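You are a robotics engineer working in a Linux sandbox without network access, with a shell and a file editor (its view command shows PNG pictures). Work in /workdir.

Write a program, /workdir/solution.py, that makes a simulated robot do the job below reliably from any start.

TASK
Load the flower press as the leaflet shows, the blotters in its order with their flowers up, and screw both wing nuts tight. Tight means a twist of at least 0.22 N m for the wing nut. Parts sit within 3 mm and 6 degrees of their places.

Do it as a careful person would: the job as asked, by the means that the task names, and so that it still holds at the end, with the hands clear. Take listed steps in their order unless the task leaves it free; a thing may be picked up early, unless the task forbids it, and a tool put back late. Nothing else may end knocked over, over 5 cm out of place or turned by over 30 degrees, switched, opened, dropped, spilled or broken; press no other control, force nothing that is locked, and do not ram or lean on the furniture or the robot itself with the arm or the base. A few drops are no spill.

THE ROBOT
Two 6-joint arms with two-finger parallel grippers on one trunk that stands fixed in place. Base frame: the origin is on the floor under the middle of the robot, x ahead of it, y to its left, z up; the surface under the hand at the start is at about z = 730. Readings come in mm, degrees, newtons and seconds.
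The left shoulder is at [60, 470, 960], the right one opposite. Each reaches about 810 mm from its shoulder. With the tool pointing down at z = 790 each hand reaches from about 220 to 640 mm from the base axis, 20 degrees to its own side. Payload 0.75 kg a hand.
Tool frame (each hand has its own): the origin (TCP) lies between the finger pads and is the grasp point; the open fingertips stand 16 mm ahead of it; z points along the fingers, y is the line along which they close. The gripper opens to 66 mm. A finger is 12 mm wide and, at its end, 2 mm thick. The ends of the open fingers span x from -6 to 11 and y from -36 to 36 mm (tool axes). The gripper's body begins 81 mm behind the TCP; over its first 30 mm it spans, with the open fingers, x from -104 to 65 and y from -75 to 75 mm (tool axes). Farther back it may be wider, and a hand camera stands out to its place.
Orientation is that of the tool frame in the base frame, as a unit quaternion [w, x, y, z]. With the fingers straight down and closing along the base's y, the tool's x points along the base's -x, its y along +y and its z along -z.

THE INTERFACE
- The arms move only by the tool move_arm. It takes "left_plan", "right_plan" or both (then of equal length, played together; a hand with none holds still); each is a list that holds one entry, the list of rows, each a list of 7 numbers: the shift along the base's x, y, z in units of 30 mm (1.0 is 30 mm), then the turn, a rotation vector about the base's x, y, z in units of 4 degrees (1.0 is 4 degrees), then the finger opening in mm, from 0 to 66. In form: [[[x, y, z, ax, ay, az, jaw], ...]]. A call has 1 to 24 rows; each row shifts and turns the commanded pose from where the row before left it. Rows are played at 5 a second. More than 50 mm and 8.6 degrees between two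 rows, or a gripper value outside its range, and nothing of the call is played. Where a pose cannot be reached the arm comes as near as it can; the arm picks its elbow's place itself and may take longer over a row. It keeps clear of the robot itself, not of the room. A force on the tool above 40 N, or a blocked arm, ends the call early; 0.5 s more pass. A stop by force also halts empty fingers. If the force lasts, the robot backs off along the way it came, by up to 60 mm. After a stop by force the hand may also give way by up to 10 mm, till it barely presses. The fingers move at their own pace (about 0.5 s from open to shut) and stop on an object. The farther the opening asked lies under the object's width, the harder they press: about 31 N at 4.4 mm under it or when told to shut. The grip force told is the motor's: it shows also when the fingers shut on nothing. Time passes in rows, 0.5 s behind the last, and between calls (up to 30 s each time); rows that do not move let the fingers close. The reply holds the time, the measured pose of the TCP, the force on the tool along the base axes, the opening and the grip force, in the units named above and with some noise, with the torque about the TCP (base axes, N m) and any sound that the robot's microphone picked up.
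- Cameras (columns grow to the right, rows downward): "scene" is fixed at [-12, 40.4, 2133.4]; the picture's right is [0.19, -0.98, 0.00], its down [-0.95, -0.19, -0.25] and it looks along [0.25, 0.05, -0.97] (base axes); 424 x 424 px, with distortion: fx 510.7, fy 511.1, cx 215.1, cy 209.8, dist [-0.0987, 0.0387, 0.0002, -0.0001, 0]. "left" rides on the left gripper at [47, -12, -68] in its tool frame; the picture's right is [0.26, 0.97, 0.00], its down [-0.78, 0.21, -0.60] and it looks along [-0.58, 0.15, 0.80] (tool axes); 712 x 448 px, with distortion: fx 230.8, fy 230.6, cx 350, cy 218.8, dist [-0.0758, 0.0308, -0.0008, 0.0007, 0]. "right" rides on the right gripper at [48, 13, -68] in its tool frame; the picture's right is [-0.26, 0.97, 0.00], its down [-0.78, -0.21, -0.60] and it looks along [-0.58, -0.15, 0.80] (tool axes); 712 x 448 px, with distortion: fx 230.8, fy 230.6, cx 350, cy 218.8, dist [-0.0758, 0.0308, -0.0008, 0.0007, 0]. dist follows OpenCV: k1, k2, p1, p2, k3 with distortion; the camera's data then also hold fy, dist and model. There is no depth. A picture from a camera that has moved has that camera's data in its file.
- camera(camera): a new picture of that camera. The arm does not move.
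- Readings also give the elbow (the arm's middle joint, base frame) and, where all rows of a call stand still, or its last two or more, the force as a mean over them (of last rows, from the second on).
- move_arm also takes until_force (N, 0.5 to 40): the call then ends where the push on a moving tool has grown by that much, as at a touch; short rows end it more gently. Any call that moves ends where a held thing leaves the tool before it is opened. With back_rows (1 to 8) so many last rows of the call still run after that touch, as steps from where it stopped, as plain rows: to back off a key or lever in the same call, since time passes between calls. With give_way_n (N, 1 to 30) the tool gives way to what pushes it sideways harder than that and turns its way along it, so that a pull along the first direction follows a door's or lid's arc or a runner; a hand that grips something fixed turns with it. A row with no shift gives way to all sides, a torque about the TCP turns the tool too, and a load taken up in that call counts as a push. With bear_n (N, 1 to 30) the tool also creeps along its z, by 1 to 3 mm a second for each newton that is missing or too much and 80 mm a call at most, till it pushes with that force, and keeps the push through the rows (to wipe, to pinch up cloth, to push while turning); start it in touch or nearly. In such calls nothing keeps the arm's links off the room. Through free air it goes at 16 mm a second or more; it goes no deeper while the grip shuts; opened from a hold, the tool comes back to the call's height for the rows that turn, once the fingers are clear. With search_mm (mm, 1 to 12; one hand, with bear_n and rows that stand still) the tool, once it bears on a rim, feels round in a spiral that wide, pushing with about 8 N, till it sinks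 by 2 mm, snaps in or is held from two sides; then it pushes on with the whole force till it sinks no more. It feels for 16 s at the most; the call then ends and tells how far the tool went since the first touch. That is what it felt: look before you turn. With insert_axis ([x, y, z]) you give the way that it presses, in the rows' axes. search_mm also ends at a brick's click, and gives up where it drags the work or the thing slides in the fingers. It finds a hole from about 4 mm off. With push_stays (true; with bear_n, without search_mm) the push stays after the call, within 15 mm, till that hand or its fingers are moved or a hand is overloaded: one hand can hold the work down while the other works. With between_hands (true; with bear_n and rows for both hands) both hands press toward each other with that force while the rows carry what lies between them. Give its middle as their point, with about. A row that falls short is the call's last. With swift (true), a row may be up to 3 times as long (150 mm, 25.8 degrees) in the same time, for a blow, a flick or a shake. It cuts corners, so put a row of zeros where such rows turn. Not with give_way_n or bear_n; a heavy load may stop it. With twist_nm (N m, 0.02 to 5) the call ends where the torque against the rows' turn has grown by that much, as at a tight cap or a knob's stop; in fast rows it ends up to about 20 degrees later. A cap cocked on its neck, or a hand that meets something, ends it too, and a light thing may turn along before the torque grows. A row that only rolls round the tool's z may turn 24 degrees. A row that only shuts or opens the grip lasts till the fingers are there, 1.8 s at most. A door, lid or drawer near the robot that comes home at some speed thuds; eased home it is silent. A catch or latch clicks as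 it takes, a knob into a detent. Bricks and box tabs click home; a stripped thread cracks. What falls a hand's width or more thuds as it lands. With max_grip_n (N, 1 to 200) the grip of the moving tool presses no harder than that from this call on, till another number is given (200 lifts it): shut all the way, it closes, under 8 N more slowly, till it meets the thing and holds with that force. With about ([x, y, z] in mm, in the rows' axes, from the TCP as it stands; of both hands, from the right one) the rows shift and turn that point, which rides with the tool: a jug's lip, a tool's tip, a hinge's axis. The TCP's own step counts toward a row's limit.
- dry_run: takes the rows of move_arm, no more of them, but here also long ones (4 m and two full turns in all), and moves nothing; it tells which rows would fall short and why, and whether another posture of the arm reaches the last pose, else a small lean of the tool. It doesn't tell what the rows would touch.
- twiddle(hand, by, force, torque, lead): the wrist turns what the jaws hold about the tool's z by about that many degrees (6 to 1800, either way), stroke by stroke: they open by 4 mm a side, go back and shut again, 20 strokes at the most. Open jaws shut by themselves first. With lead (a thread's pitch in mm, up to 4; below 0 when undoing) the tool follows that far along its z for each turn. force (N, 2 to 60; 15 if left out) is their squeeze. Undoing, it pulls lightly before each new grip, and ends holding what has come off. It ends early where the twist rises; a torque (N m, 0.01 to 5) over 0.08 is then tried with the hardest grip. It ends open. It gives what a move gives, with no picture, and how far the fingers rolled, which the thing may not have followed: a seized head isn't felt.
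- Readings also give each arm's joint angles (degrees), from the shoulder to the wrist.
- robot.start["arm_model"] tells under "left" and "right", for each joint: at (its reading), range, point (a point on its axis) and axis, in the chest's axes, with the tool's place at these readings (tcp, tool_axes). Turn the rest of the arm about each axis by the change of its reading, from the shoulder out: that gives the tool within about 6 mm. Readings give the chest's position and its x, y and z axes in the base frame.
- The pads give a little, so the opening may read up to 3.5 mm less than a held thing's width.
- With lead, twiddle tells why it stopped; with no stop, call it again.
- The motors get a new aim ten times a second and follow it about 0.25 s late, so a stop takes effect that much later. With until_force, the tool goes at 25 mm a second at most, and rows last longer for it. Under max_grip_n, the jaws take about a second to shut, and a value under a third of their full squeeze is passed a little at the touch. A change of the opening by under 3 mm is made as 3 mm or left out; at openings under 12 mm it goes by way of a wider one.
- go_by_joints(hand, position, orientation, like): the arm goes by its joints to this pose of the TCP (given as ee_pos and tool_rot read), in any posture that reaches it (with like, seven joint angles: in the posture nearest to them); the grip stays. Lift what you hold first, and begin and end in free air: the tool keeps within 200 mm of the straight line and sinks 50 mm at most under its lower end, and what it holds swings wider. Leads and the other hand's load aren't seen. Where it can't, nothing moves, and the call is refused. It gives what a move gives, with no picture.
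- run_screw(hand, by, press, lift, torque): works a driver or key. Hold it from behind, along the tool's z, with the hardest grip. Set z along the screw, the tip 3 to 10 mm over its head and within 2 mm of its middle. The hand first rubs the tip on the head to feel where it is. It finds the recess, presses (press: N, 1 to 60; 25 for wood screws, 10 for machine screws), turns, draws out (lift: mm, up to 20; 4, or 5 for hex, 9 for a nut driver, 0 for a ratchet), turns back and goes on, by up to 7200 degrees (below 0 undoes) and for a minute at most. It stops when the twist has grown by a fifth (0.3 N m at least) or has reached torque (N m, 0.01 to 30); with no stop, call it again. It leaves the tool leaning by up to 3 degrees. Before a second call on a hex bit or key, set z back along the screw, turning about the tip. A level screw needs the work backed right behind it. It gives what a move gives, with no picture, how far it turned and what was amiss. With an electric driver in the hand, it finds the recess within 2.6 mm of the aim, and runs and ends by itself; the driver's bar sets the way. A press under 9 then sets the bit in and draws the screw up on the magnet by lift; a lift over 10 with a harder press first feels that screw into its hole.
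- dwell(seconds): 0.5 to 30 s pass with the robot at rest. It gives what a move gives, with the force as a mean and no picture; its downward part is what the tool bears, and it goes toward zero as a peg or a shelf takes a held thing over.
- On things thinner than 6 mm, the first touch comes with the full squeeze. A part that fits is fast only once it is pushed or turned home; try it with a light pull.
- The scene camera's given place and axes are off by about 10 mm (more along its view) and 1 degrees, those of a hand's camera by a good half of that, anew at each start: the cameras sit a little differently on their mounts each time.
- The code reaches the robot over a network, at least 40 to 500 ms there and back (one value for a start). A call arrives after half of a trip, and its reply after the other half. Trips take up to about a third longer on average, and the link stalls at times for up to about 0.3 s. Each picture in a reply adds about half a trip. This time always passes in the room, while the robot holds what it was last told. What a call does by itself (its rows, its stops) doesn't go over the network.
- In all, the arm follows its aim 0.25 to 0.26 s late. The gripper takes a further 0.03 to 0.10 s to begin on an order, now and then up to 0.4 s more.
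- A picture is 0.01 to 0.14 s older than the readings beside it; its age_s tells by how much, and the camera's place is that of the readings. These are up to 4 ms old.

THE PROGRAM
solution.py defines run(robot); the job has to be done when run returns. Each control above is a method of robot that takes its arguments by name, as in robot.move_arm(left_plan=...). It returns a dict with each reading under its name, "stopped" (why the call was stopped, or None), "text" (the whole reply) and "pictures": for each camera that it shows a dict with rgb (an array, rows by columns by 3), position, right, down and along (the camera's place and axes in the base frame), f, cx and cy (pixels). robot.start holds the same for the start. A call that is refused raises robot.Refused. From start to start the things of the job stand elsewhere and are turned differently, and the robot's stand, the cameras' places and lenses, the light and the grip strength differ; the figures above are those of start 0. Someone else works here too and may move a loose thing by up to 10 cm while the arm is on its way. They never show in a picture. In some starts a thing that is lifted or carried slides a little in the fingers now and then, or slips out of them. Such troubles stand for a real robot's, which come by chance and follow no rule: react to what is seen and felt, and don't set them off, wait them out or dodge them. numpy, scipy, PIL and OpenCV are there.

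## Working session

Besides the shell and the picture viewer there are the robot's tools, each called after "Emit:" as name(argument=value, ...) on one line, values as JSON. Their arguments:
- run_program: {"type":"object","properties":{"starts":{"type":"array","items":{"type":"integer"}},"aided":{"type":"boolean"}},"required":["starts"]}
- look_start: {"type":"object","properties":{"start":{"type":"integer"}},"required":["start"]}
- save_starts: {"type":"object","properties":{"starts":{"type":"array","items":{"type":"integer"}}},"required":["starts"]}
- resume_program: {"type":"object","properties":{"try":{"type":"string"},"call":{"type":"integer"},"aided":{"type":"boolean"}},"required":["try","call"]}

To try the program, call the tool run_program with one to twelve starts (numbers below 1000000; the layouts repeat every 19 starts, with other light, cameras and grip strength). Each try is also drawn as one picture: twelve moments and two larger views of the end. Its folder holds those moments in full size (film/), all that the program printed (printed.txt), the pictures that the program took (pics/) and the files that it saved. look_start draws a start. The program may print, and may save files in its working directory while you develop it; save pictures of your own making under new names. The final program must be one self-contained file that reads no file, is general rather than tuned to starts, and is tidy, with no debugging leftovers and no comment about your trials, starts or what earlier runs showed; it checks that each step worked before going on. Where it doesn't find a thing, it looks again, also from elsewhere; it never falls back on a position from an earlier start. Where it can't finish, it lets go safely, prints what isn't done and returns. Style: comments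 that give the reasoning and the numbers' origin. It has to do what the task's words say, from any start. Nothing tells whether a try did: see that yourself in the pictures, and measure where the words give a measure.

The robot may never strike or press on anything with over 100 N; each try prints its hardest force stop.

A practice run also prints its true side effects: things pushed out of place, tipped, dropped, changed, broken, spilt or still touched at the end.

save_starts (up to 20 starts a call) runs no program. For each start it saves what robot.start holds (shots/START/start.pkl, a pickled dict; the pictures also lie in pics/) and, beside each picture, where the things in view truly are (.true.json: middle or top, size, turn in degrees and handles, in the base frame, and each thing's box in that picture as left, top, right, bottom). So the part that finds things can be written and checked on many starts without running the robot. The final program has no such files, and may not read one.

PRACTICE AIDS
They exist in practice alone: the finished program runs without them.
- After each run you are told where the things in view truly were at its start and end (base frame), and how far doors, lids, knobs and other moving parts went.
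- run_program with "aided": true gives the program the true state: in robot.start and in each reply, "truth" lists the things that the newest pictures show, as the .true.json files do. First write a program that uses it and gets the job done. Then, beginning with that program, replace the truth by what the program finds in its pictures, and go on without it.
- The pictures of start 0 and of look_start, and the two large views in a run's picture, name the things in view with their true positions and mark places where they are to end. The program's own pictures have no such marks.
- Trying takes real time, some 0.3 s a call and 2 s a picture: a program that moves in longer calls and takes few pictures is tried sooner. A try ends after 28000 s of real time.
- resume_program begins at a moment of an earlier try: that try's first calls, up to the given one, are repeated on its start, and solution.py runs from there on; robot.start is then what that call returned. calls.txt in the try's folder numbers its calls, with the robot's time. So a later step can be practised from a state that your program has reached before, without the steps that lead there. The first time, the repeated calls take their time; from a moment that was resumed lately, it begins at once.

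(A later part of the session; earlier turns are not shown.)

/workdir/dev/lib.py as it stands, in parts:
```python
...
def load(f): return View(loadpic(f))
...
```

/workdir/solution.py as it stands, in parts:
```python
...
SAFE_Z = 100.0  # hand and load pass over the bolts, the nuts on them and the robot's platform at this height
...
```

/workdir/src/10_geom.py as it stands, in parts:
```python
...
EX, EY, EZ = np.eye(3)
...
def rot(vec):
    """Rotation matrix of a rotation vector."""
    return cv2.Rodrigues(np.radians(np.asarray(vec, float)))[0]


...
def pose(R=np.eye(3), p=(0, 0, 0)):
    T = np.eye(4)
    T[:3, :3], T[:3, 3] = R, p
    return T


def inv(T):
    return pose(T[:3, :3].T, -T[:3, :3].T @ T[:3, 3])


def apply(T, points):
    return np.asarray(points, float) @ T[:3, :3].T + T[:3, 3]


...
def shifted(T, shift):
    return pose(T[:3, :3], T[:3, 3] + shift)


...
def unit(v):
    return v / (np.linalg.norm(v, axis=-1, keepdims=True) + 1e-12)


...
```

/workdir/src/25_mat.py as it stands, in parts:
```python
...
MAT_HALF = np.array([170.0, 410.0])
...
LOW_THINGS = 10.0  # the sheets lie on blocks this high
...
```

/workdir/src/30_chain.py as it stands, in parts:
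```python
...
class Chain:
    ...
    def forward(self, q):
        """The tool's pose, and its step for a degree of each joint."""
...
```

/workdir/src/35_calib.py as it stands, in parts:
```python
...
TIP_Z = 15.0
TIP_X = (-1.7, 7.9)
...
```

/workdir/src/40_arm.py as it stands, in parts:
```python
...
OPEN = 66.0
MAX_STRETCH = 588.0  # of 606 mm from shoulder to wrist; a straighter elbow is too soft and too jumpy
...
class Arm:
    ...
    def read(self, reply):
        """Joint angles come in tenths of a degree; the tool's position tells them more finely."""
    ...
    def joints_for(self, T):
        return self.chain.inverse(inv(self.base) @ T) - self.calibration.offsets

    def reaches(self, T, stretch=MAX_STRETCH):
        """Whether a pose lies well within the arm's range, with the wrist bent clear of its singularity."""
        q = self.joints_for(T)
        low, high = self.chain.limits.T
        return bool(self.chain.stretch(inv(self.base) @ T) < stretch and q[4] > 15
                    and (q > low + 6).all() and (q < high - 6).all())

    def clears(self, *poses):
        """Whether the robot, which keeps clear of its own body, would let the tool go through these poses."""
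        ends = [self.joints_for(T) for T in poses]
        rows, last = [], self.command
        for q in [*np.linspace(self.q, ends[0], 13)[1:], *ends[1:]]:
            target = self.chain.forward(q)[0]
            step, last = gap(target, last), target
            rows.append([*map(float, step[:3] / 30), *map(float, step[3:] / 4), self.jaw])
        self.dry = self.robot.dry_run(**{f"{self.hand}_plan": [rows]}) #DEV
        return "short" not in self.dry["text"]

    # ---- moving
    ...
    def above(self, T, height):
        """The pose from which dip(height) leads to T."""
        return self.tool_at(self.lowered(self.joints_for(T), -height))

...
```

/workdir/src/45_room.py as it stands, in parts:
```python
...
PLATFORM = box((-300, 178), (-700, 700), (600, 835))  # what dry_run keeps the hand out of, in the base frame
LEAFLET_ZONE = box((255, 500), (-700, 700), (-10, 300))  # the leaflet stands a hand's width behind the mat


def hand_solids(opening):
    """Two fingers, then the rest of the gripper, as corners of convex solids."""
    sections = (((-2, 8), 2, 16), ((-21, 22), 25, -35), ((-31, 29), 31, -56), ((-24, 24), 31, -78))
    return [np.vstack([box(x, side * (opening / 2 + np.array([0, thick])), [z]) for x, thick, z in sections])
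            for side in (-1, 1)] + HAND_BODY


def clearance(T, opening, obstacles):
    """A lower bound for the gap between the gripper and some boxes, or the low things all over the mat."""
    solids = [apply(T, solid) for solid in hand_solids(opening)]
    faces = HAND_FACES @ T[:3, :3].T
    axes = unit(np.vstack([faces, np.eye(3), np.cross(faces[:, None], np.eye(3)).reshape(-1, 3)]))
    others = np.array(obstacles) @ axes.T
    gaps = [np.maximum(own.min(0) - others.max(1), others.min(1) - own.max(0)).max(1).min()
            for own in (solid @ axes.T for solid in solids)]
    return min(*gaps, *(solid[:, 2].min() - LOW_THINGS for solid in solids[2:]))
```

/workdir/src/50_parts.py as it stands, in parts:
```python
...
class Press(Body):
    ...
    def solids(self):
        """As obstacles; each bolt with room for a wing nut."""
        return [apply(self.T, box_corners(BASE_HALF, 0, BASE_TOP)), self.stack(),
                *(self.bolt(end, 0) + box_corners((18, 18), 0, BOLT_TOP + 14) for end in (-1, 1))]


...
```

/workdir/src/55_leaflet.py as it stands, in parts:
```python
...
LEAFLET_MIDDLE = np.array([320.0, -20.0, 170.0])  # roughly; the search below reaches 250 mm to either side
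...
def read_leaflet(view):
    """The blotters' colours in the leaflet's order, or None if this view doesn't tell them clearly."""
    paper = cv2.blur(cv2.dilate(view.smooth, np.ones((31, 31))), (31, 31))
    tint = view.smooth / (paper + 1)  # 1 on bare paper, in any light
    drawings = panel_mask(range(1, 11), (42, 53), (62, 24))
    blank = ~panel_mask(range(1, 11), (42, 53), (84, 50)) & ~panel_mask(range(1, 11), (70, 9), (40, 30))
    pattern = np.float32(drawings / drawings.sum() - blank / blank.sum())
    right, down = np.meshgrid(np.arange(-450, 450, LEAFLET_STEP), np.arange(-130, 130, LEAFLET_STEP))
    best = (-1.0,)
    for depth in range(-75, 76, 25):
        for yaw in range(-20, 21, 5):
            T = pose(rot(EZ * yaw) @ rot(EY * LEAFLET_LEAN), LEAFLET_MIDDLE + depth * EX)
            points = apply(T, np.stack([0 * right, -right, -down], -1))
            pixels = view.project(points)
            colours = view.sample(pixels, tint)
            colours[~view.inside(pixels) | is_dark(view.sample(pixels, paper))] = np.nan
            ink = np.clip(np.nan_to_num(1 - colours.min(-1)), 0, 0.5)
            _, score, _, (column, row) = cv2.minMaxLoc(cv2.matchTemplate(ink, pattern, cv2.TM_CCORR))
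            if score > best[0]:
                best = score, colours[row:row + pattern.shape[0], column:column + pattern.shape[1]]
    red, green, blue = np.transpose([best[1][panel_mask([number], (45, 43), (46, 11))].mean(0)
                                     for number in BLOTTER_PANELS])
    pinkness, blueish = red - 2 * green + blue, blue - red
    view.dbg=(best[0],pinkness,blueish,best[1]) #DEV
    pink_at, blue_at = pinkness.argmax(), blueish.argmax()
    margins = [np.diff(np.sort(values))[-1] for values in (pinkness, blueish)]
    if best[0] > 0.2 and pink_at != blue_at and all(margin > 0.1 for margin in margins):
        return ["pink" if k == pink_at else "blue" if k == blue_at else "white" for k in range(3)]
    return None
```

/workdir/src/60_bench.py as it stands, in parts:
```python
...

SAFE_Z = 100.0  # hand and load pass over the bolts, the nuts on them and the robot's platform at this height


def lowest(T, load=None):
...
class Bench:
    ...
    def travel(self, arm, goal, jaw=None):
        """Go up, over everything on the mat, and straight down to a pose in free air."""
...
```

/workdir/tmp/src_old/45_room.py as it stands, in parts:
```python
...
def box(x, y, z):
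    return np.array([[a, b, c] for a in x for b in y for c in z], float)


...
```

```bash
cd /workdir && cat dev/exp14.py dev/exp15.py dev/exp16.py dev/lib.py
```

```text
def rd(arm): 
    r=arm.reply;h=arm.hand;return np.array(r[h+'_contact_force']),np.array(r[h+'_ft_torque'])
def seen(j,arm,tag):
    nut=j.nut;v=j.look(arm);T=nut.T;best=[]
    refit(v,j.press,(10,5,2),spread([3,3,0.05],[0.03,0.03,2]))
    for d in (0,-8,8):
        nut.T=pose(rot(EZ*(heading(T[:3,0])+d)),j.press.bolt(1,j.z));refit(v,nut,(6,3,2),spread([1.5,1.5,.7],[.5,.5,8]));best.append((nut.seen,d,nut.T))
        if nut.share>.8: break
    nut.seen,_,nut.T=max(best,key=lambda b:b[:2]);keep(tag,arm,v,nut)
    note('  ',tag,nut.place,'%.1f'%heading(nut.T[:3,0]),nut.seen,nut.expected,v.locked,'in hand',(inv(arm.tool)@nut.T)[:3,3],'%.1f'%wrap(heading(nut.T[:3,0])-heading(arm.tool[:3,0]),180),'press',j.press.place[:2],'%.1f'%heading(j.press.T[:3,0]),j.press.seen)
def lagnow(arm): return wrap(arm.chain.inverse(arm.command)-arm.q)
def sync(j):
    arm=j.arms[0];j.z=59;arm.friction.state[:,0]=[0.1,-0.4,0.4,0,-1.1,0];arm.friction.cov[:,0,0]=.3
    arm.grip(50);arm.move(raised(arm.tool,120));note(lagnow(arm),arm.friction.state[:,0])
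    for k in range(2):
        like=[0.]*7
        for i,u in enumerate(arm.chain.used): like[u]=float(arm.q[i])
        t=arm.reply['time'];q=arm.q
        r=j.robot.go_by_joints(hand='left',position=[float(x) for x in arm.command[:3,3]],orientation=to_quaternion(arm.command[:3,:3]),like=like);arm.read(r)
        note('gbj',r['time']-t,r['stopped'],arm.q-q,lagnow(arm))
        arm.move(shifted(arm.tool,10*EZ));note('up',lagnow(arm),arm.friction.state[:,0])
        arm.move(shifted(arm.tool,-10*EZ));note('down',lagnow(arm),arm.friction.state[:,0])
    for a in (150,-150):
        arm.bear(0);T=arm.tool;arm.roll(-a,22);note('roll',gap(arm.tool,T),lagnow(arm))
def hub(j):
    arm=j.arms[0];nut=j.nut;seen(j,arm,'above')
    goals=[pose(rot(EZ*(heading(nut.T[:3,0])+90+s-25)),nut.place)@tool_pose(np.array([0,0,4.]),EX,0,np.array([0,0,TIP_Z])) for s in (0,180)]
    goal=min(goals,key=lambda T:abs(arm.joints_for(T)[5]-70));note(arm.joints_for(goal))
    arm.move(shifted(goal,30*EZ));seen(j,arm,'over');arm.move(goal,speed=10);m=arm.settle(goal,(1,1,1.5,1.5,1.5,5));seen(j,arm,'open')
    arm.bear(0);arm.grip(0,31);note(arm.opening);seen(j,arm,'shut')
def steps_(j):
    arm=j.arms[0];nut=j.nut;h=inv(arm.tool)@nut.T
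    for P in (4,8):
        arm.bear(P);arm.send([[0,0,0,0,0,0,0]]*4);note(P,*rd(arm),(arm.tool@h)[:3,3],lagnow(arm))
    for k in range(26):
        q=arm.q[5];arm.roll(5.9,2);a=rd(arm);arm.send([[0,0,0,0,0,0,0]]*4);nut.T=moved(nut.T,np.array([0,0,0,0,0,-3]))
        note('step',k,'%.1f'%arm.q[5],lagnow(arm)[5].round(2),a[1][2],*rd(arm),arm.opening);seen(j,arm,'step')
        if abs(rd(arm)[1][2])>.5 or heading(j.press.T[:3,0])<-6: break
def run(robot):
    steps=[None]*17+[('sync',sync),('hub',hub),('steps',steps_)]
    dev_run(robot,steps,'/workdir/runs/023_start1/s16_strokes.pkl')
def rd(arm): 
    r=arm.reply;h=arm.hand;return np.array(r[h+'_contact_force']),np.array(r[h+'_ft_torque'])
def seen(j,arm,tag):
    nut=j.nut;v=j.look(arm);T=nut.T;best=[]
    refit(v,j.press,(10,5,2),spread([3,3,0.05],[0.03,0.03,2]))
    for d in (0,-8,8):
        nut.T=pose(rot(EZ*(heading(T[:3,0])+d)),j.press.bolt(1,j.z));refit(v,nut,(6,3,2),spread([1.5,1.5,.7],[.5,.5,8]));best.append((nut.seen,d,nut.T))
        if nut.share>.8: break
    nut.seen,_,nut.T=max(best,key=lambda b:b[:2]);keep(tag,arm,v,nut)
    note('  ',tag,nut.place,'%.1f'%heading(nut.T[:3,0]),nut.seen,nut.expected,v.locked,'in hand',(inv(arm.tool)@nut.T)[:3,3],'%.1f'%wrap(heading(nut.T[:3,0])-heading(arm.tool[:3,0]),180),'press',j.press.place[:2],'%.1f'%heading(j.press.T[:3,0]),j.press.seen)
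def lagnow(arm): return wrap(arm.chain.inverse(arm.command)-arm.q)

def sync(j):
    arm=j.arms[0];j.z=64.3;nut=j.nut;nut.T=arm.tool@nut.in_hand
    arm.bear(0);arm.grip(50);arm.held=None;arm.move(raised(arm.tool,120))
    arm.friction.state[:,0]=[0.04,-1.05,-0.45,0.09,0.1,-0.1];arm.command=arm.chain.forward(arm.q+arm.friction.state[:,0])[0];arm.restate()
    arm.move(shifted(arm.tool,10*EZ));arm.move(shifted(arm.tool,-10*EZ));note(arm.friction.state[:,0])
def hubpose(j,arm,q5):
    nut=j.nut
    goals=[pose(rot(EZ*(heading(nut.T[:3,0])+90+s-22)),nut.place)@tool_pose(np.array([0,0,4.]),EX,0,np.array([0,0,TIP_Z])) for s in (0,180)]
    return min(goals,key=lambda T:abs(arm.joints_for(T)[5]-q5))
def strokes(j):
    arm=j.arms[0];nut=j.nut;seen(j,arm,'above');goal=hubpose(j,arm,100);note(arm.joints_for(goal))
    arm.move(shifted(goal,30*EZ));seen(j,arm,'over');arm.move(hubpose(j,arm,100),speed=10)
    for k in range(16):
        seen(j,arm,'open');j.z=nut.place[2]
        m=arm.settle(hubpose(j,arm,arm.q[5]),(1.2,1.5,2,1.5,1.5,6));note('settled %.1f'%m)
        arm.grip(0,31);h=inv(arm.tool)@nut.T;q=arm.q[5];arm.bear(2);note('bear',*rd(arm),arm.opening)
        why=arm.roll(180,8,twist_nm=0.1);nut.T=arm.tool@h;j.z-=.5
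        note('stroke',k,why,'%.1f'%(q-arm.q[5]),*rd(arm),arm.opening,nut.place,lagnow(arm))
        if why or abs(heading(j.press.T[:3,0]))>14: break
        arm.bear(0);arm.grip(50);arm.roll(-180,22)
    seen(j,arm,'snug')
def run(robot):
    steps=[None]*16+[('sync',sync),('strokes',strokes)]
    dev_run(robot,steps,'/workdir/runs/019_start1/s15_turn.pkl')
import copy
DATA={}
def sv(b):
    DATA['survey']=b.begin();DATA['arms']=copy.copy(b.arms)
    tr=b.robot.start['truth'];DATA['truth']=tr;dump_state(DATA,'data.pkl')
def leaf(b):
    DATA['leaf']=[]
    for arm,y in ((b.arms[0],130),(b.arms[1],-60)):
        b.work_with(arm)
        for lean in (58,):
            # camera on the low side, tool pointing forward and down
            R=rot(EY*-lean)@DOWN
            T=pose(R,np.array([-20,y,280.])-R@arm.calibration.mount[:3,3])
            note(arm.hand,arm.reaches(T),arm.joints_for(T))
            if arm.reaches(T):
                b.travel(arm,T);DATA['leaf'].append(arm.look())
    dump_state(DATA,'data.pkl')
def nuts(b):
    tr=DATA['truth'];tr=tr['things'] if isinstance(tr,dict) else tr
    m=np.array([t for t in tr if 'craft' in t['name']][0]['centre'],float);m[2]=739
    DATA['nuts']=[]
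    for t in tr:
        if t['name']!='wing nut': continue
        p=np.array(t['centre'])-m
        arm=min(b.arms,key=lambda a:norm(p-a.shoulder));b.work_with(arm);V=[]
        for d,yaw in ((165,0),(150,-70*arm.side)):
            T=arm.viewpoint(p,d,yaw)
            if T is None: continue
            T=aloft(T)
            if not arm.reaches(T): note('no',T[:3,3]);continue
            b.travel(arm,T);V.append(arm.look());note(T[:3,3],V[-1].locked)
        DATA['nuts'].append((t,p,V))
    dump_state(DATA,'data.pkl')
def run(robot):
    dev_run(robot,[('sv',sv),('leaf',leaf),('nuts',nuts)])
import sys,json,glob,pickle,time,os
for _f in sorted(glob.glob('/workdir/src/*.py')): exec(compile(open(_f).read(),_f,'exec'))
np.set_printoptions(suppress=True,linewidth=200,precision=2)
def loadpic(f):
    p=json.load(open(f.replace('.png','.json')));p['rgb']=cv2.imread(f)[:,:,::-1].copy();return p
def load(f): return View(loadpic(f))
def shot(i): return pickle.load(open(f'/workdir/shots/{i}/start.pkl','rb'))
def truth(i,cam='scene'): return json.load(open(glob.glob(f'/workdir/shots/{i}/pics/*{cam}*.true.json')[0]))['things']
def draw(view,bodies,scale=2,reach=3):
    im=cv2.resize((255*np.clip(view.rgb[:,:,::-1]/255.,0,1)**.8).astype(np.uint8),None,fx=scale,fy=scale,interpolation=cv2.INTER_CUBIC)
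    def dot(u,c): cv2.circle(im,tuple(((u+.5)*scale-.5).round().astype(int).tolist()),1,c,-1)
    for b in bodies:
        E=b.edges(apply(inv(b.T),view.eye))
        if not E: continue
        P=apply(b.T,np.vstack([e[1] for e in E]));P=P[view.shows(P,b)]
        for u in view.project(P): dot(u,(0,0,255))
        (pts,px,n),_=match_edges(view,b,reach)
        if len(pts):
            e=abs(((view.project(apply(b.T,pts))-px)*n).sum(1))
            for u in view.project(apply(b.T,pts))[e<1]: dot(u,(255,255,0))
    return im
def crop(v,P,w=22,N=330,marks=None):
    c=v.T[:3,3];z=unit(P-c);x=unit(np.cross(z,EZ));y=np.cross(z,x)
    g=(np.arange(N)+.5)/N*2*w-w
    W=P+x*g[None,:,None]+y*g[:,None,None]
    im=cv2.remap(np.clip(v.rgb[:,:,::-1],0,255).astype(np.uint8),v.project(W).astype(np.float32),None,cv2.INTER_CUBIC)
    if marks is not None:
        for m in marks:
            d=m-c;d=d/(d@z)*norm(P-c);cv2.circle(im,(int((d@x+w)/2/w*N),int((d@y+w)/2/w*N)),1,(0,0,255),-1)
    return im
def sheet(ims,cols,fn):
    ims=list(ims)
    while len(ims)%cols: ims.append(np.zeros_like(ims[0]))
    cv2.imwrite(fn,np.vstack([np.hstack(ims[r:r+cols]) for r in range(0,len(ims),cols)]))
exec(open('/workdir/dev/harness.py').read())
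class Replay:
    """Plays back a logged try; tolerant of a different number of moves between pictures."""
    class Refused(Exception): pass
    def __init__(s,d,at=0):
        D=pickle.load(open(d+'/log.pkl','rb'));s.start=D['start'];s.log=D['log'];s.i=at;s.last=s.start;s.n=at
        s.files=[f for f in sorted(glob.glob(d+'/pics/*.png')) if not os.path.basename(f).startswith('000_')]
        cams=[i for i,e in enumerate(s.log) if e[0]=='camera'];s.files=dict(zip(cams,s.files[-len(cams):] if cams else []))
    def picture(s,i):
        c=s.log[i][1]['camera'];p=dict(s.log[i][2]['pictures'][c]);p['rgb']=cv2.imread(s.files[i])[:,:,::-1].copy();return p
    def camera(s,camera):
        while s.log[s.i][0]!='camera': s.i+=1
        assert s.log[s.i][1]['camera']==camera,(s.i,camera);s.i+=1;s.n=s.i
        return {'pictures':{camera:s.picture(s.i-1)}}
    def __getattr__(s,name):
        if name.startswith('__'): raise AttributeError(name)
        def call(**k):
            if s.i<len(s.log) and s.log[s.i][0]!='camera': s.last=s.log[s.i][2];s.i+=1;s.n=s.i
            return s.last
        return call
def looks(d,arms=None,R=None,first=0):
    """yield (call number, arm, view) for each hand picture of a try, calibrating as the program does"""
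    R=R or Replay(d)
    if arms is None: arms=load_state(d+'/s00_begin.pkl',R).arms
    arms={a.hand:a for a in arms}
    for i,(name,k,r) in enumerate(R.log):
        if name!='camera':
            if isinstance(r,dict) and 'left_opening' in r:
                for a in arms.values(): a.read(r)
        elif k['camera'] in arms and i>=first:
            a=arms[k['camera']];yield i+1,a,R.picture(i)
def show(v,b,w=26,N=300,at=None,label='',dots=True):
    E=b.edges(apply(inv(b.T),v.eye));P=apply(b.T,np.vstack([e[1] for e in E]))
    im=crop(v,apply(b.T,[0,0,10 if getattr(b,'kind','')=='wing nut' else 0]) if at is None else at,w,N,P if dots else None)
    cv2.putText(im,label,(4,14),0,.5,(255,255,255),1);return im
```

View /workdir/start0/pics/000_scene.png

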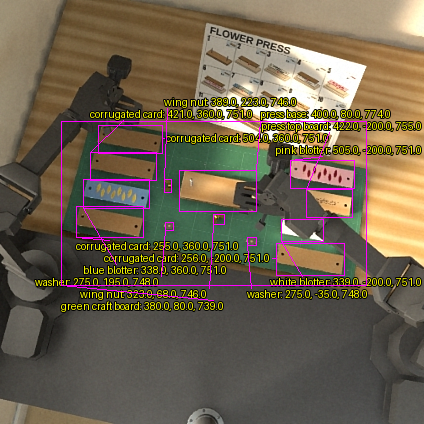

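```bash
cd /workdir && python3 -c "
import json
t=json.load(open('shots/0/pics/000_scene.true.json'))
print(t.keys())
for x in t['things']: print({k:v for k,v in x.items() if k!='box'})
"; ls runs | tail -30; ls runs/027_start28; cat runs/019_start1/out.txt | head -60
```

```text
dict_keys(['time_s', 'things'])
{'name': 'corrugated card', 'centre': [255.0, 360.0, 751.0], 'size': [180.0, 52.0, 4.0], 'yaw': -90.0, 'tilt': 0, 'foot_top_z': [749.0, 753.0]}
{'name': 'white blotter', 'centre': [339.0, -200.0, 751.0], 'size': [180.0, 52.0, 4.0], 'yaw': -90.0, 'tilt': 0, 'foot_top_z': [749.0, 752.0]}
{'name': 'corrugated card', 'centre': [421.0, 360.0, 751.0], 'size': [180.0, 52.0, 4.0], 'yaw': -90.0, 'tilt': 0, 'foot_top_z': [749.0, 753.0]}
{'name': 'pink blotter', 'centre': [505.0, -200.0, 751.0], 'size': [180.0, 52.0, 4.0], 'yaw': -90.0, 'tilt': 0, 'foot_top_z': [749.0, 752.0]}
{'name': 'corrugated card', 'centre': [256.0, -200.0, 751.0], 'size': [180.0, 52.0, 4.0], 'yaw': -90.0, 'tilt': 0, 'foot_top_z': [749.0, 753.0]}
{'name': 'blue blotter', 'centre': [338.0, 360.0, 751.0], 'size': [180.0, 52.0, 4.0], 'yaw': -90.0, 'tilt': 0, 'foot_top_z': [749.0, 752.0]}
{'name': 'corrugated card', 'centre': [504.0, 360.0, 751.0], 'size': [180.0, 52.0, 4.0], 'yaw': -90.0, 'tilt': 0, 'foot_top_z': [749.0, 753.0]}
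{'name': 'press top board', 'centre': [422.0, -200.0, 755.0], 'size': [180.0, 52.0, 12.0], 'yaw': -90.0, 'tilt': 0, 'foot_top_z': [749.0, 761.0]}
{'name': 'washer', 'centre': [275.0, 195.0, 748.0], 'size': [22.0, 22.0, 3.0], 'yaw': -90.0, 'tilt': 0, 'foot_top_z': [747.0, 750.0]}
{'name': 'washer', 'centre': [275.0, -35.0, 748.0], 'size': [22.0, 22.0, 3.0], 'yaw': -90.0, 'tilt': 0, 'foot_top_z': [747.0, 750.0]}
{'name': 'wing nut', 'centre': [323.0, 68.0, 746.0], 'size': [36.0, 14.0, 20.0], 'yaw': -44.0, 'tilt': 90, 'foot_top_z': [739.0, 753.0]}
{'name': 'wing nut', 'centre': [389.0, 223.0, 746.0], 'size': [36.0, 14.0, 20.0], 'yaw': -169.0, 'tilt': 90, 'foot_top_z': [739.0, 753.0]}
{'name': 'press base', 'centre': [400.0, 80.0, 774.0], 'size': [210.0, 80.0, 70.0], 'yaw': -90.0, 'tilt': 0, 'foot_top_z': [739.0, 809.0]}
{'name': 'green craft board', 'centre': [380.0, 80.0, 739.0], 'size': [820.0, 340.0, 19.0], 'yaw': -90.0, 'tilt': 0, 'foot_top_z': [730.0, 749.0]}
012_start1
013_start1
014_start1
015_start1
016_start1
017_start1
018_start1
019_start1
020_start1
021_start1
022_start1
023_start1
024_start1
025_start1
026_start19
026_start20
026_start21
026_start22
026_start23
026_start24
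026_start25
026_start26
026_start27
026_start28
027_start29
027_start30
027_start32
027_start33
027_start34
027_start37
408 ===== regrasp t=0
412 part [21.97 25.93 55.89] [-0. -0.  1.] 54 60 True
416 part [21.98 25.96 55.78] [-0. -0.  1.] 59 63 True
419 at grip [-0.07  0.22 -0.72 -0.3  -0.3  -0.04]
421 opening 34.6 28.5
424 held [-0.22  0.77 -0.02  0.32  0.13 -0.01] 0.98 50 True 346
424 saved after regrasp
424 ===== land t=614
424 in hand [-0.73  0.14 22.01] [-0.01 -0.01 -1.  ]
424 290 [ 49.3   37.62  77.61  -5.88  65.53 159.19]
427 press [19.82  0.41  0.3 ] 1.89 23 25 True 198
427 held [-0.17 -0.04  0.72  0.04  0.17  0.01] 1.00 50 True 198
427 in hand [-0.49  0.11 22.73] [-0.01 -0.01 -1.  ]
431 hover 0.3 [ 1.15 -1.16  5.52] [-1.7  2.4 -0.3] [-0.02  0.03 -0.01]
432 seen [ 0.21 -0.94  5.41]
433 read [-0.26  0.24 -1.87] [-1.9  2.3  3.5] [-0.12 -0.09  0.  ]
434 down [-0.99  0.34 -1.59]
434 saved after land
434 ===== turn t=630
435 turn None 81.0 [-0.52  0.14 -5.75] [ 1.7 -1.7  7.1] [-0.03  0.04  0.05] 34.6
436 held [ 0.14  0.02 -0.02 -0.54  1.29 -0.29] 1.00 50 True 223
436 press [18.57  0.7   0.3 ] 2.07 28 28 True 223
436   seen [ 0.14 -0.16 -5.62] True
437 turn None 1.0 [ 0.59  0.05 -5.95] [ 0.8 -1.2  6.5] [0.14 0.03 0.04] 34.6
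438 held [-0.27  0.14 -0.26 -0.52 -1.16 -0.14] 1.00 49 True 208
438 press [18.86  0.19  0.3 ] 2.00 66 66 True 208
438   seen [ 0.32 -0.02 -5.73] True
439 turn None -80.0 [-0.27  0.65 -5.39] [-1.8  1.9 -0.4] [-0.09 -0.26  0.01] 34.6
440 held [-0.03 -0.02  0.15  0.16 -0.46  0.09] 1.00 49 True 216
440 press [18.88  0.71  0.3 ] 2.52 46 52 True 216
440   seen [-0.09 -0.41 -5.69] True
441 turn None -160.0 [-1.6   1.09 -5.89] [-0.6  0.9 -0.4] [-0.07  0.17  0.07] 34.6
442 held [ 0.24 -0.08  0.03  0.15  1.49  0.14] 0.94 50 True 164
442 press [17.44  1.58  0.31] 2.74 37 42 True 164
442   seen [-0.35 -0.35 -6.09] True
442 saved after turn
442 ===== twid t=641
  [443 twiddle] fingers rolled: 360.0 | strokes: 4
443 [49.32 38.5  78.39 -5.69 65.09 21.6 ] [-0.24  0.35 -7.13] [-1.   0.1 -0.1] [0.04 0.07 0.03] 65.9
444   seen [-0.76  0.38 -7.18] True
  [445 twiddle] fingers rolled: 360.0 | strokes: 4
445 [49.08 38.61 78.48 -5.11 64.78 18.5 ] [-0.41  0.3  -8.31] [-0.3  0.4  0.8] [ 0.07  0.02 -0.01] 65.9
446   seen [-0.4   0.14 -8.55] True
446 saved after twidls: cannot access 'runs/027_start28': No such file or directory
```

```bash
cd /workdir && tail -22 runs/025_start1/out.txt | cut -c1-200; echo; grep -v '^ *[0-9]* *  step' runs/024_start1/out.txt | tail -22 | cut -c1-170; cat tmp/d11.py | head -30; grep -c . runs/011_start1/out.txt; grep -E 'hover|down|on top' runs/011_start1/out.txt | cut -c1-90 | head -40
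```

```text
506 settled 0.7
508 bear [0.5 0.5 7.4] [-0.01  0.08  0.02] 12.4
509 stroke 6 None 179.5 [ 1.4 -1.2  8.3] [0.05 0.17 0.11] 12.4 [14.41 79.01 61.35] [ 0.26  0.04 -0.3   0.15  0.34 -0.3 ]
513    open [13.27 77.04 61.56] 152.3 45 55 True in hand [ 1.96 -0.87 18.37] -67.7 press [17.25  2.09] 2.8 25
514 settled 0.8
516 bear [-0.3  0.9  6.5] [0.01 0.06 0.05] 12.4
517 stroke 7 None 179.7 [ 3.9 -1.9  6.3] [-0.04  0.17  0.1 ] 12.4 [15.11 78.83 60.79] [ 0.44  0.05 -0.34  0.12  0.48 -0.19]
521    open [13.05 77.43 61.09] -29.5 46 56 True in hand [ 3.73 -1.12 18.86] -69.7 press [17.1   2.43] 2.9 24
522 settled 0.9
524 bear [0.4 0.5 7.1] [0.03 0.11 0.01] 12.4
525 stroke 8 None 179.6 [ 1.1 -1.5  7.6] [-0.09  0.07  0.09] 12.4 [13.82 79.81 60.48] [ 0.01 -0.03 -0.18 -0.04  0.25 -0.21]
529    open [12.77 77.97 60.35] 151.9 45 55 True in hand [ 0.73 -1.21 18.09] -67.6 press [17.27  3.06] 3.3 25
530 settled 0.9
532 bear [ 0.5 -0.3  6.1] [0.01 0.09 0.06] 12.4
533 stroke 9 None 179.9 [ 0.7 -0.3  3.4] [-0.03 -0.07  0.04] 12.4 [14.33 79.13 59.53] [ 0.38 -0.03 -0.19  0.08  0.22  0.02]
537    open [12.89 77.95 60.01] -28.8 45 55 True in hand [ 3.24 -1.55 18.08] -68.6 press [17.31  2.99] 3.2 24
538 settled 0.5
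540 bear [ 3.7 -3.6  2.4] [0.21 0.1  0.03] 12.4
  [541 move_arm] stopped in row 8 (left hand): the torque grew by the amount asked; the commanded pose is now the measured one
541 stroke 10 stopped in row 8 (left hand): the torque grew by the amount asked; the commanded pose is now the measured one 46.4 [-0.6  1.5 -0.2] [-0.05  0.03 -0.12] 12.4 [13.21 79.38 59.99] [-0.  0. 
542    snug [14.   78.05 59.53] -77.0 29 36 True in hand [-1.24 -0.07 19.99] -70.0 press [17.8   2.32] 2.8 65
542 saved after strokes

602 ===== hub t=896
603    above [-13.71  91.01  59.63] -85.1 62 67 True in hand [-3.02  7.01 48.3 ] 1.5 press [-5.68 15.4 ] 6.1 75
603 [50.61 33.5  89.25 -5.52 57.93 30.44]
605    over [-13.95  90.82  59.14] -85.7 45 56 True in hand [-0.96  1.12 51.01] -65.4 press [-5.4  15.57] 6.3 63
607    open [-13.97  90.92  59.22] -85.7 42 54 True in hand [ 0.62 -0.24 19.07] -65.4 press [-5.71 15.47] 6.2 67
609 12.4
610    shut [-14.1   91.1   59.58] -83.7 21 30 True in hand [ 0.73 -0.33 18.43] -63.5 press [-5.73 15.79] 6.1 68
610 saved after hub
610 ===== steps t=907
612 4 [-0.8  1.2  9.1] [-0.18 -0.09  0.03] [-14.2   91.2   59.64] [-0.03  0.18  0.19 -0.07 -0.13 -0.06]
614 8 [ 2.1 -1.5 15.3] [-0.07  0.11  0.09] [-14.18  91.29  59.61] [-0.03  0.65  0.43 -0.05 -0.07 -0.22]
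616 step 0 26.0 -1.32 0.28 [-1.5  2.  14.9] [-0.26  0.02  0.17] 12.4
619 step 1 20.4 -1.62 0.33 [-1.3  0.4 14.8] [-0.17  0.15  0.23] 12.7
622 step 2 14.8 -1.91 0.39 [ 0.8 -2.2 14.6] [-0.04  0.23  0.31] 12.7
625 step 3 9.1 -2.11 0.45 [-0.7 -0.1 15. ] [-0.12  0.11  0.33] 12.7
628 step 4 3.6 -2.51 0.4 [ 1.  -2.2 15.5] [0.03 0.17 0.36] 12.7
631 step 5 -2.2 -2.6 0.48 [ 1.5 -1.7 14. ] [0.02 0.06 0.36] 13.2
634 step 6 -8.0 -2.7 0.49 [ 0.1 -1.  13.2] [ 0.   -0.04  0.42] 13.5
637 step 7 -13.9 -2.69 0.45 [ 1.8 -4.2 16. ] [0.18 0.06 0.42] 13.5
640 step 8 -19.5 -2.99 0.62 [ 1.1 -1.7 14.1] [0.   0.03 0.5 ] 13.5
643 step 9 -25.0 -3.39 0.67 [-0.2 -1.  14. ] [-0.11 -0.04  0.52] 13.5
644 saved after steps
exec(open('/workdir/dev/lib.py').read())
DS={int(d.split('start')[1]):d for d in sorted(glob.glob('runs/02[67]_start*'))}
LOG=[]
def note(*a): LOG.append(a)
for s,d in list(DS.items())[int(sys.argv[1])::2]:
    D=load_state(d+'/data.pkl',None);V=load_state(d+'/survey.pkl',None);t0=time.time();LOG.clear()
    o=Overview(V);P=o.press();clear=~P.covers(o.points,6);S=o.sheets(clear)
    for h in S: clear&=~(abs(apply(inv(h.T),o.points)[...,:2])<SHEET_HALF+6).all(-1)
    W=o.washers(clear);B=o.brass(clear)
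    print(s,'%.1fs'%(time.time()-t0),P.place[:2],'%.2f'%P.share,' '.join('%s%.0f(%.2f)'%(h.kind[0],h.place[2],l[4][0]) for h,l in zip(S,LOG)),len(S))
    print('     ',[(l[1].round().tolist(),round(l[2]),l[3]) for l in LOG if 'washer' in l[0]],LOG[-1][1],[[round(norm((b-p)[:2])) for b in B[:3]] for t,p,_ in D['nuts']])
179
49 hover 0.5 [ 0.8  -1.03  5.37  0.68 -1.04  3.64]
51 down [-1.25  0.86 -6.88 -1.03  0.86 -6.18]
56 on top: card
83 hover 0.8 [1.39 1.2  4.46 1.11 1.2  5.26]
85 down [ 1.44  0.27 -0.42  1.41  0.27  0.04]
89 hover 1.0 [0.45 1.32 3.97 0.28 1.31 4.97]
91 down [-0.45  0.98  4.66 -0.18  0.98  4.94]
95 hover 1.0 [0.8  1.31 5.08 0.44 1.3  6.39]
97 down [-1.8  -0.73 -4.85 -2.07 -0.74 -6.59]
102 on top: white
124 hover 1.0 [ 0.49 -1.27  4.3   0.32 -1.28  3.34]
126 down [-1.53  0.42 -8.25 -1.81  0.42 -6.85]
131 on top: card
160 hover 0.8 [1.   1.19 3.77 1.08 1.19 3.93]
162 down [1.37 0.85 0.82 1.44 0.85 0.97]
168 hover 1.0 [1.18 1.06 4.96 0.5  1.06 5.33]
170 down [-0.15 -0.16 -1.3  -0.92 -0.17 -2.61]
175 on top: pink
196 hover 1.0 [ 0.31 -1.03  5.47  0.69 -1.04  4.15]
198 down [-1.54  0.92 -6.78 -1.36  0.91 -5.89]
203 on top: card
220 hover 0.8 [ 0.73 -0.9   4.14  0.65 -0.9   4.08]
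222 down [-0.74  0.67 -6.48 -0.83  0.66 -4.4 ]
227 on top: blue
248 hover 0.8 [0.64 1.12 3.87 0.75 1.11 4.42]
250 down [ 0.26 -0.01 -1.72 -0.15 -0.02 -1.2 ]
259 hover 0.5 [0.67 1.15 3.55 0.75 1.14 5.24]
261 down [-0.5  -1.3  -0.25 -0.87 -1.3   0.42]
265 hover 0.8 [0.45 1.   3.32 0.45 0.99 5.14]
267 down [-1.33 -0.01 -2.25 -1.68 -0.01 -1.6 ]
272 on top: card
293 hover 0.4 [1.13 0.99 4.03 1.02 0.99 5.34]
295 down [-0.1  -0.81 -1.22  0.17 -0.81 -1.79]
300 on top: board
```

```bash
cd /workdir && python3 - <<'EOF'
import re
p='src/45_room.py';s=open(p).read()
s=s.replace('''LEAFLET_ZONE = box((255, 500), (-700, 700), (-10, 300))  # the leaflet stands a hand's width behind the mat
''','''SAFE_Z = 100.0  # hand and load pass over the bolts, the nuts on them and the robot's platform at this height
PAD_X = sum(TIP_X) / 2  # the middle of a fingertip
''')
s+='''
def before_leaflet(T):
    """Whether the gripper stays in front of the leaflet, which may lean back from just behind the mat."""
    points = apply(T, np.vstack(hand_solids(OPEN)))
    return (points[:, 0] < MAT_HALF[0] + 13 + 0.5 * points[:, 2]).all()


def lowest(T, load=None):
    """The height of the lowest point of the gripper, and of a load given by its corners in the tool's frame."""
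    return apply(T, np.vstack(hand_solids(OPEN) + ([] if load is None else [load])))[:, 2].min()


def aloft(T, load=None):
    """The pose above T from which the hand can travel."""
    return shifted(T, max(0, SAFE_Z - lowest(T, load)) * EZ)


def has_room(arm, T, opening, obstacles):
    """Whether an arm can come down to a pose. The robot judges its platform by the readings, not the true pose."""
    return (clearance(T, opening, obstacles) > 3 and before_leaflet(T)
            and arm.reaches(T) and arm.reaches(aloft(T), MAX_STRETCH + 10)
            and clearance(arm.chain.forward(arm.joints_for(T))[0], opening, [PLATFORM]) > 3)


def grasp(point, camera_side, depth, lean=0, tilt=0):
    """The tool's pose with a point between its pads, depth mm behind the fingertips.

    The hand has its camera on the given side, leans towards that side by lean and across it by tilt.
    """
    x = unit(camera_side * [1, 1, 0])
    R = np.c_[x, np.cross(-EZ, x), -EZ] @ rot(EX * tilt) @ rot(EY * -lean)
    return pose(R, point - R @ [PAD_X, 0, TIP_Z - depth])


def tips_over(T, opening, floor):
    """T raised, if need be, till the fingertips are just clear of a floor."""
    tips = box(TIP_X, (-opening / 2, opening / 2), [TIP_Z + 1])
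    return shifted(T, max(0, floor + 0.3 - apply(T, tips)[:, 2].min()) * EZ)


'''
s=s.replace("return min(*gaps, *(solid[:, 2].min() - LOW_THINGS for solid in solids[2:]))\n\n\n","return min(*gaps, *(solid[:, 2].min() - LOW_THINGS for solid in solids[2:]))\n\n")
open(p,'w').write(s)

p='src/55_leaflet.py';s=open(p).read()
s=s.replace('''    margins = [np.diff(np.sort(values))[-1] for values in (pinkness, blueish)]
    if best[0] > 0.2 and pink_at != blue_at and all(margin > 0.1 for margin in margins):
        return ["pink" if k == pink_at else "blue" if k == blue_at else "white" for k in range(3)]
    return None
''','''    pink_lead, blue_lead = (np.diff(np.sort(values))[-1] for values in (pinkness, blueish))
    if best[0] > 0.2 and pink_at != blue_at and pink_lead > 0.1 and blue_lead > 0.06:
        return [{pink_at: "pink", blue_at: "blue"}.get(k, "white") + " blotter" for k in range(3)]
    return None


def reading_pose(arm, eye):
    """The tool's pose with its camera level at eye and facing the leaflet, upside down: the fingers are above."""
    along = unit((LEAFLET_MIDDLE - eye) * [1, 1, 0])
    return pose(np.c_[np.cross(EZ, along), EZ, along], eye) @ inv(arm.calibration.mount)


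''')
open(p,'w').write(s)

p='src/40_arm.py';s=open(p).read()
s=s.replace('''        self.dry = self.robot.dry_run(**{f"{self.hand}_plan": [rows]}) #DEV
        return "short" not in self.dry["text"]
''','''        return "short" not in self.robot.dry_run(**{f"{self.hand}_plan": [rows]})["text"]
''')
open(p,'w').write(s)
EOF
sed -n 20,36p src/45_room.py; grep -a -o "every row[^\"']\{0,200\}" -r runs/021_start1/log.pkl runs/017_start1/log.pkl | head -3; python3 - <<'EOF'
import pickle,glob,collections
C=collections.Counter()
for f in glob.glob('/workdir/runs/0[012]*/log.pkl'):
    try: L=pickle.load(open(f,'rb'))['log']
    except Exception as e: continue
    for n,k,r in L:
        if isinstance(r,dict):
            if r.get('stopped'): C[(n,r['stopped'][:160])]+=1
            if n=='dry_run' and 'short' in r['text'] and len([c for c in C if c[0]=='dry'])<4: C[('dry',r['text'][:300])]+=1
for c,v in C.items(): print(v,c)
EOF
```

```text
def clearance(T, opening, obstacles):
    """A lower bound for the gap between the gripper and some boxes, or the low things all over the mat."""
    solids = [apply(T, solid) for solid in hand_solids(opening)]
    faces = HAND_FACES @ T[:3, :3].T
    axes = unit(np.vstack([faces, np.eye(3), np.cross(faces[:, None], np.eye(3)).reshape(-1, 3)]))
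    others = np.array(obstacles) @ axes.T
    gaps = [np.maximum(own.min(0) - others.max(1), others.min(1) - own.max(0)).max(1).min()
            for own in (solid @ axes.T for solid in solids)]
    return min(*gaps, *(solid[:, 2].min() - LOW_THINGS for solid in solids[2:]))


def before_leaflet(T):
    """Whether the gripper stays in front of the leaflet, which may lean back from just behind the mat."""
    points = apply(T, np.vstack(hand_solids(OPEN)))
    return (points[:, 0] < MAT_HALF[0] + 13 + 0.5 * points[:, 2]).all()

runs/017_start1/log.pkl:every row is in reach
runs/017_start1/log.pkl:every row is in reachTraceback (most recent call last):
  File "<stdin>", line 6, in <module>
ValueError: too many values to unpack (expected 3)
```

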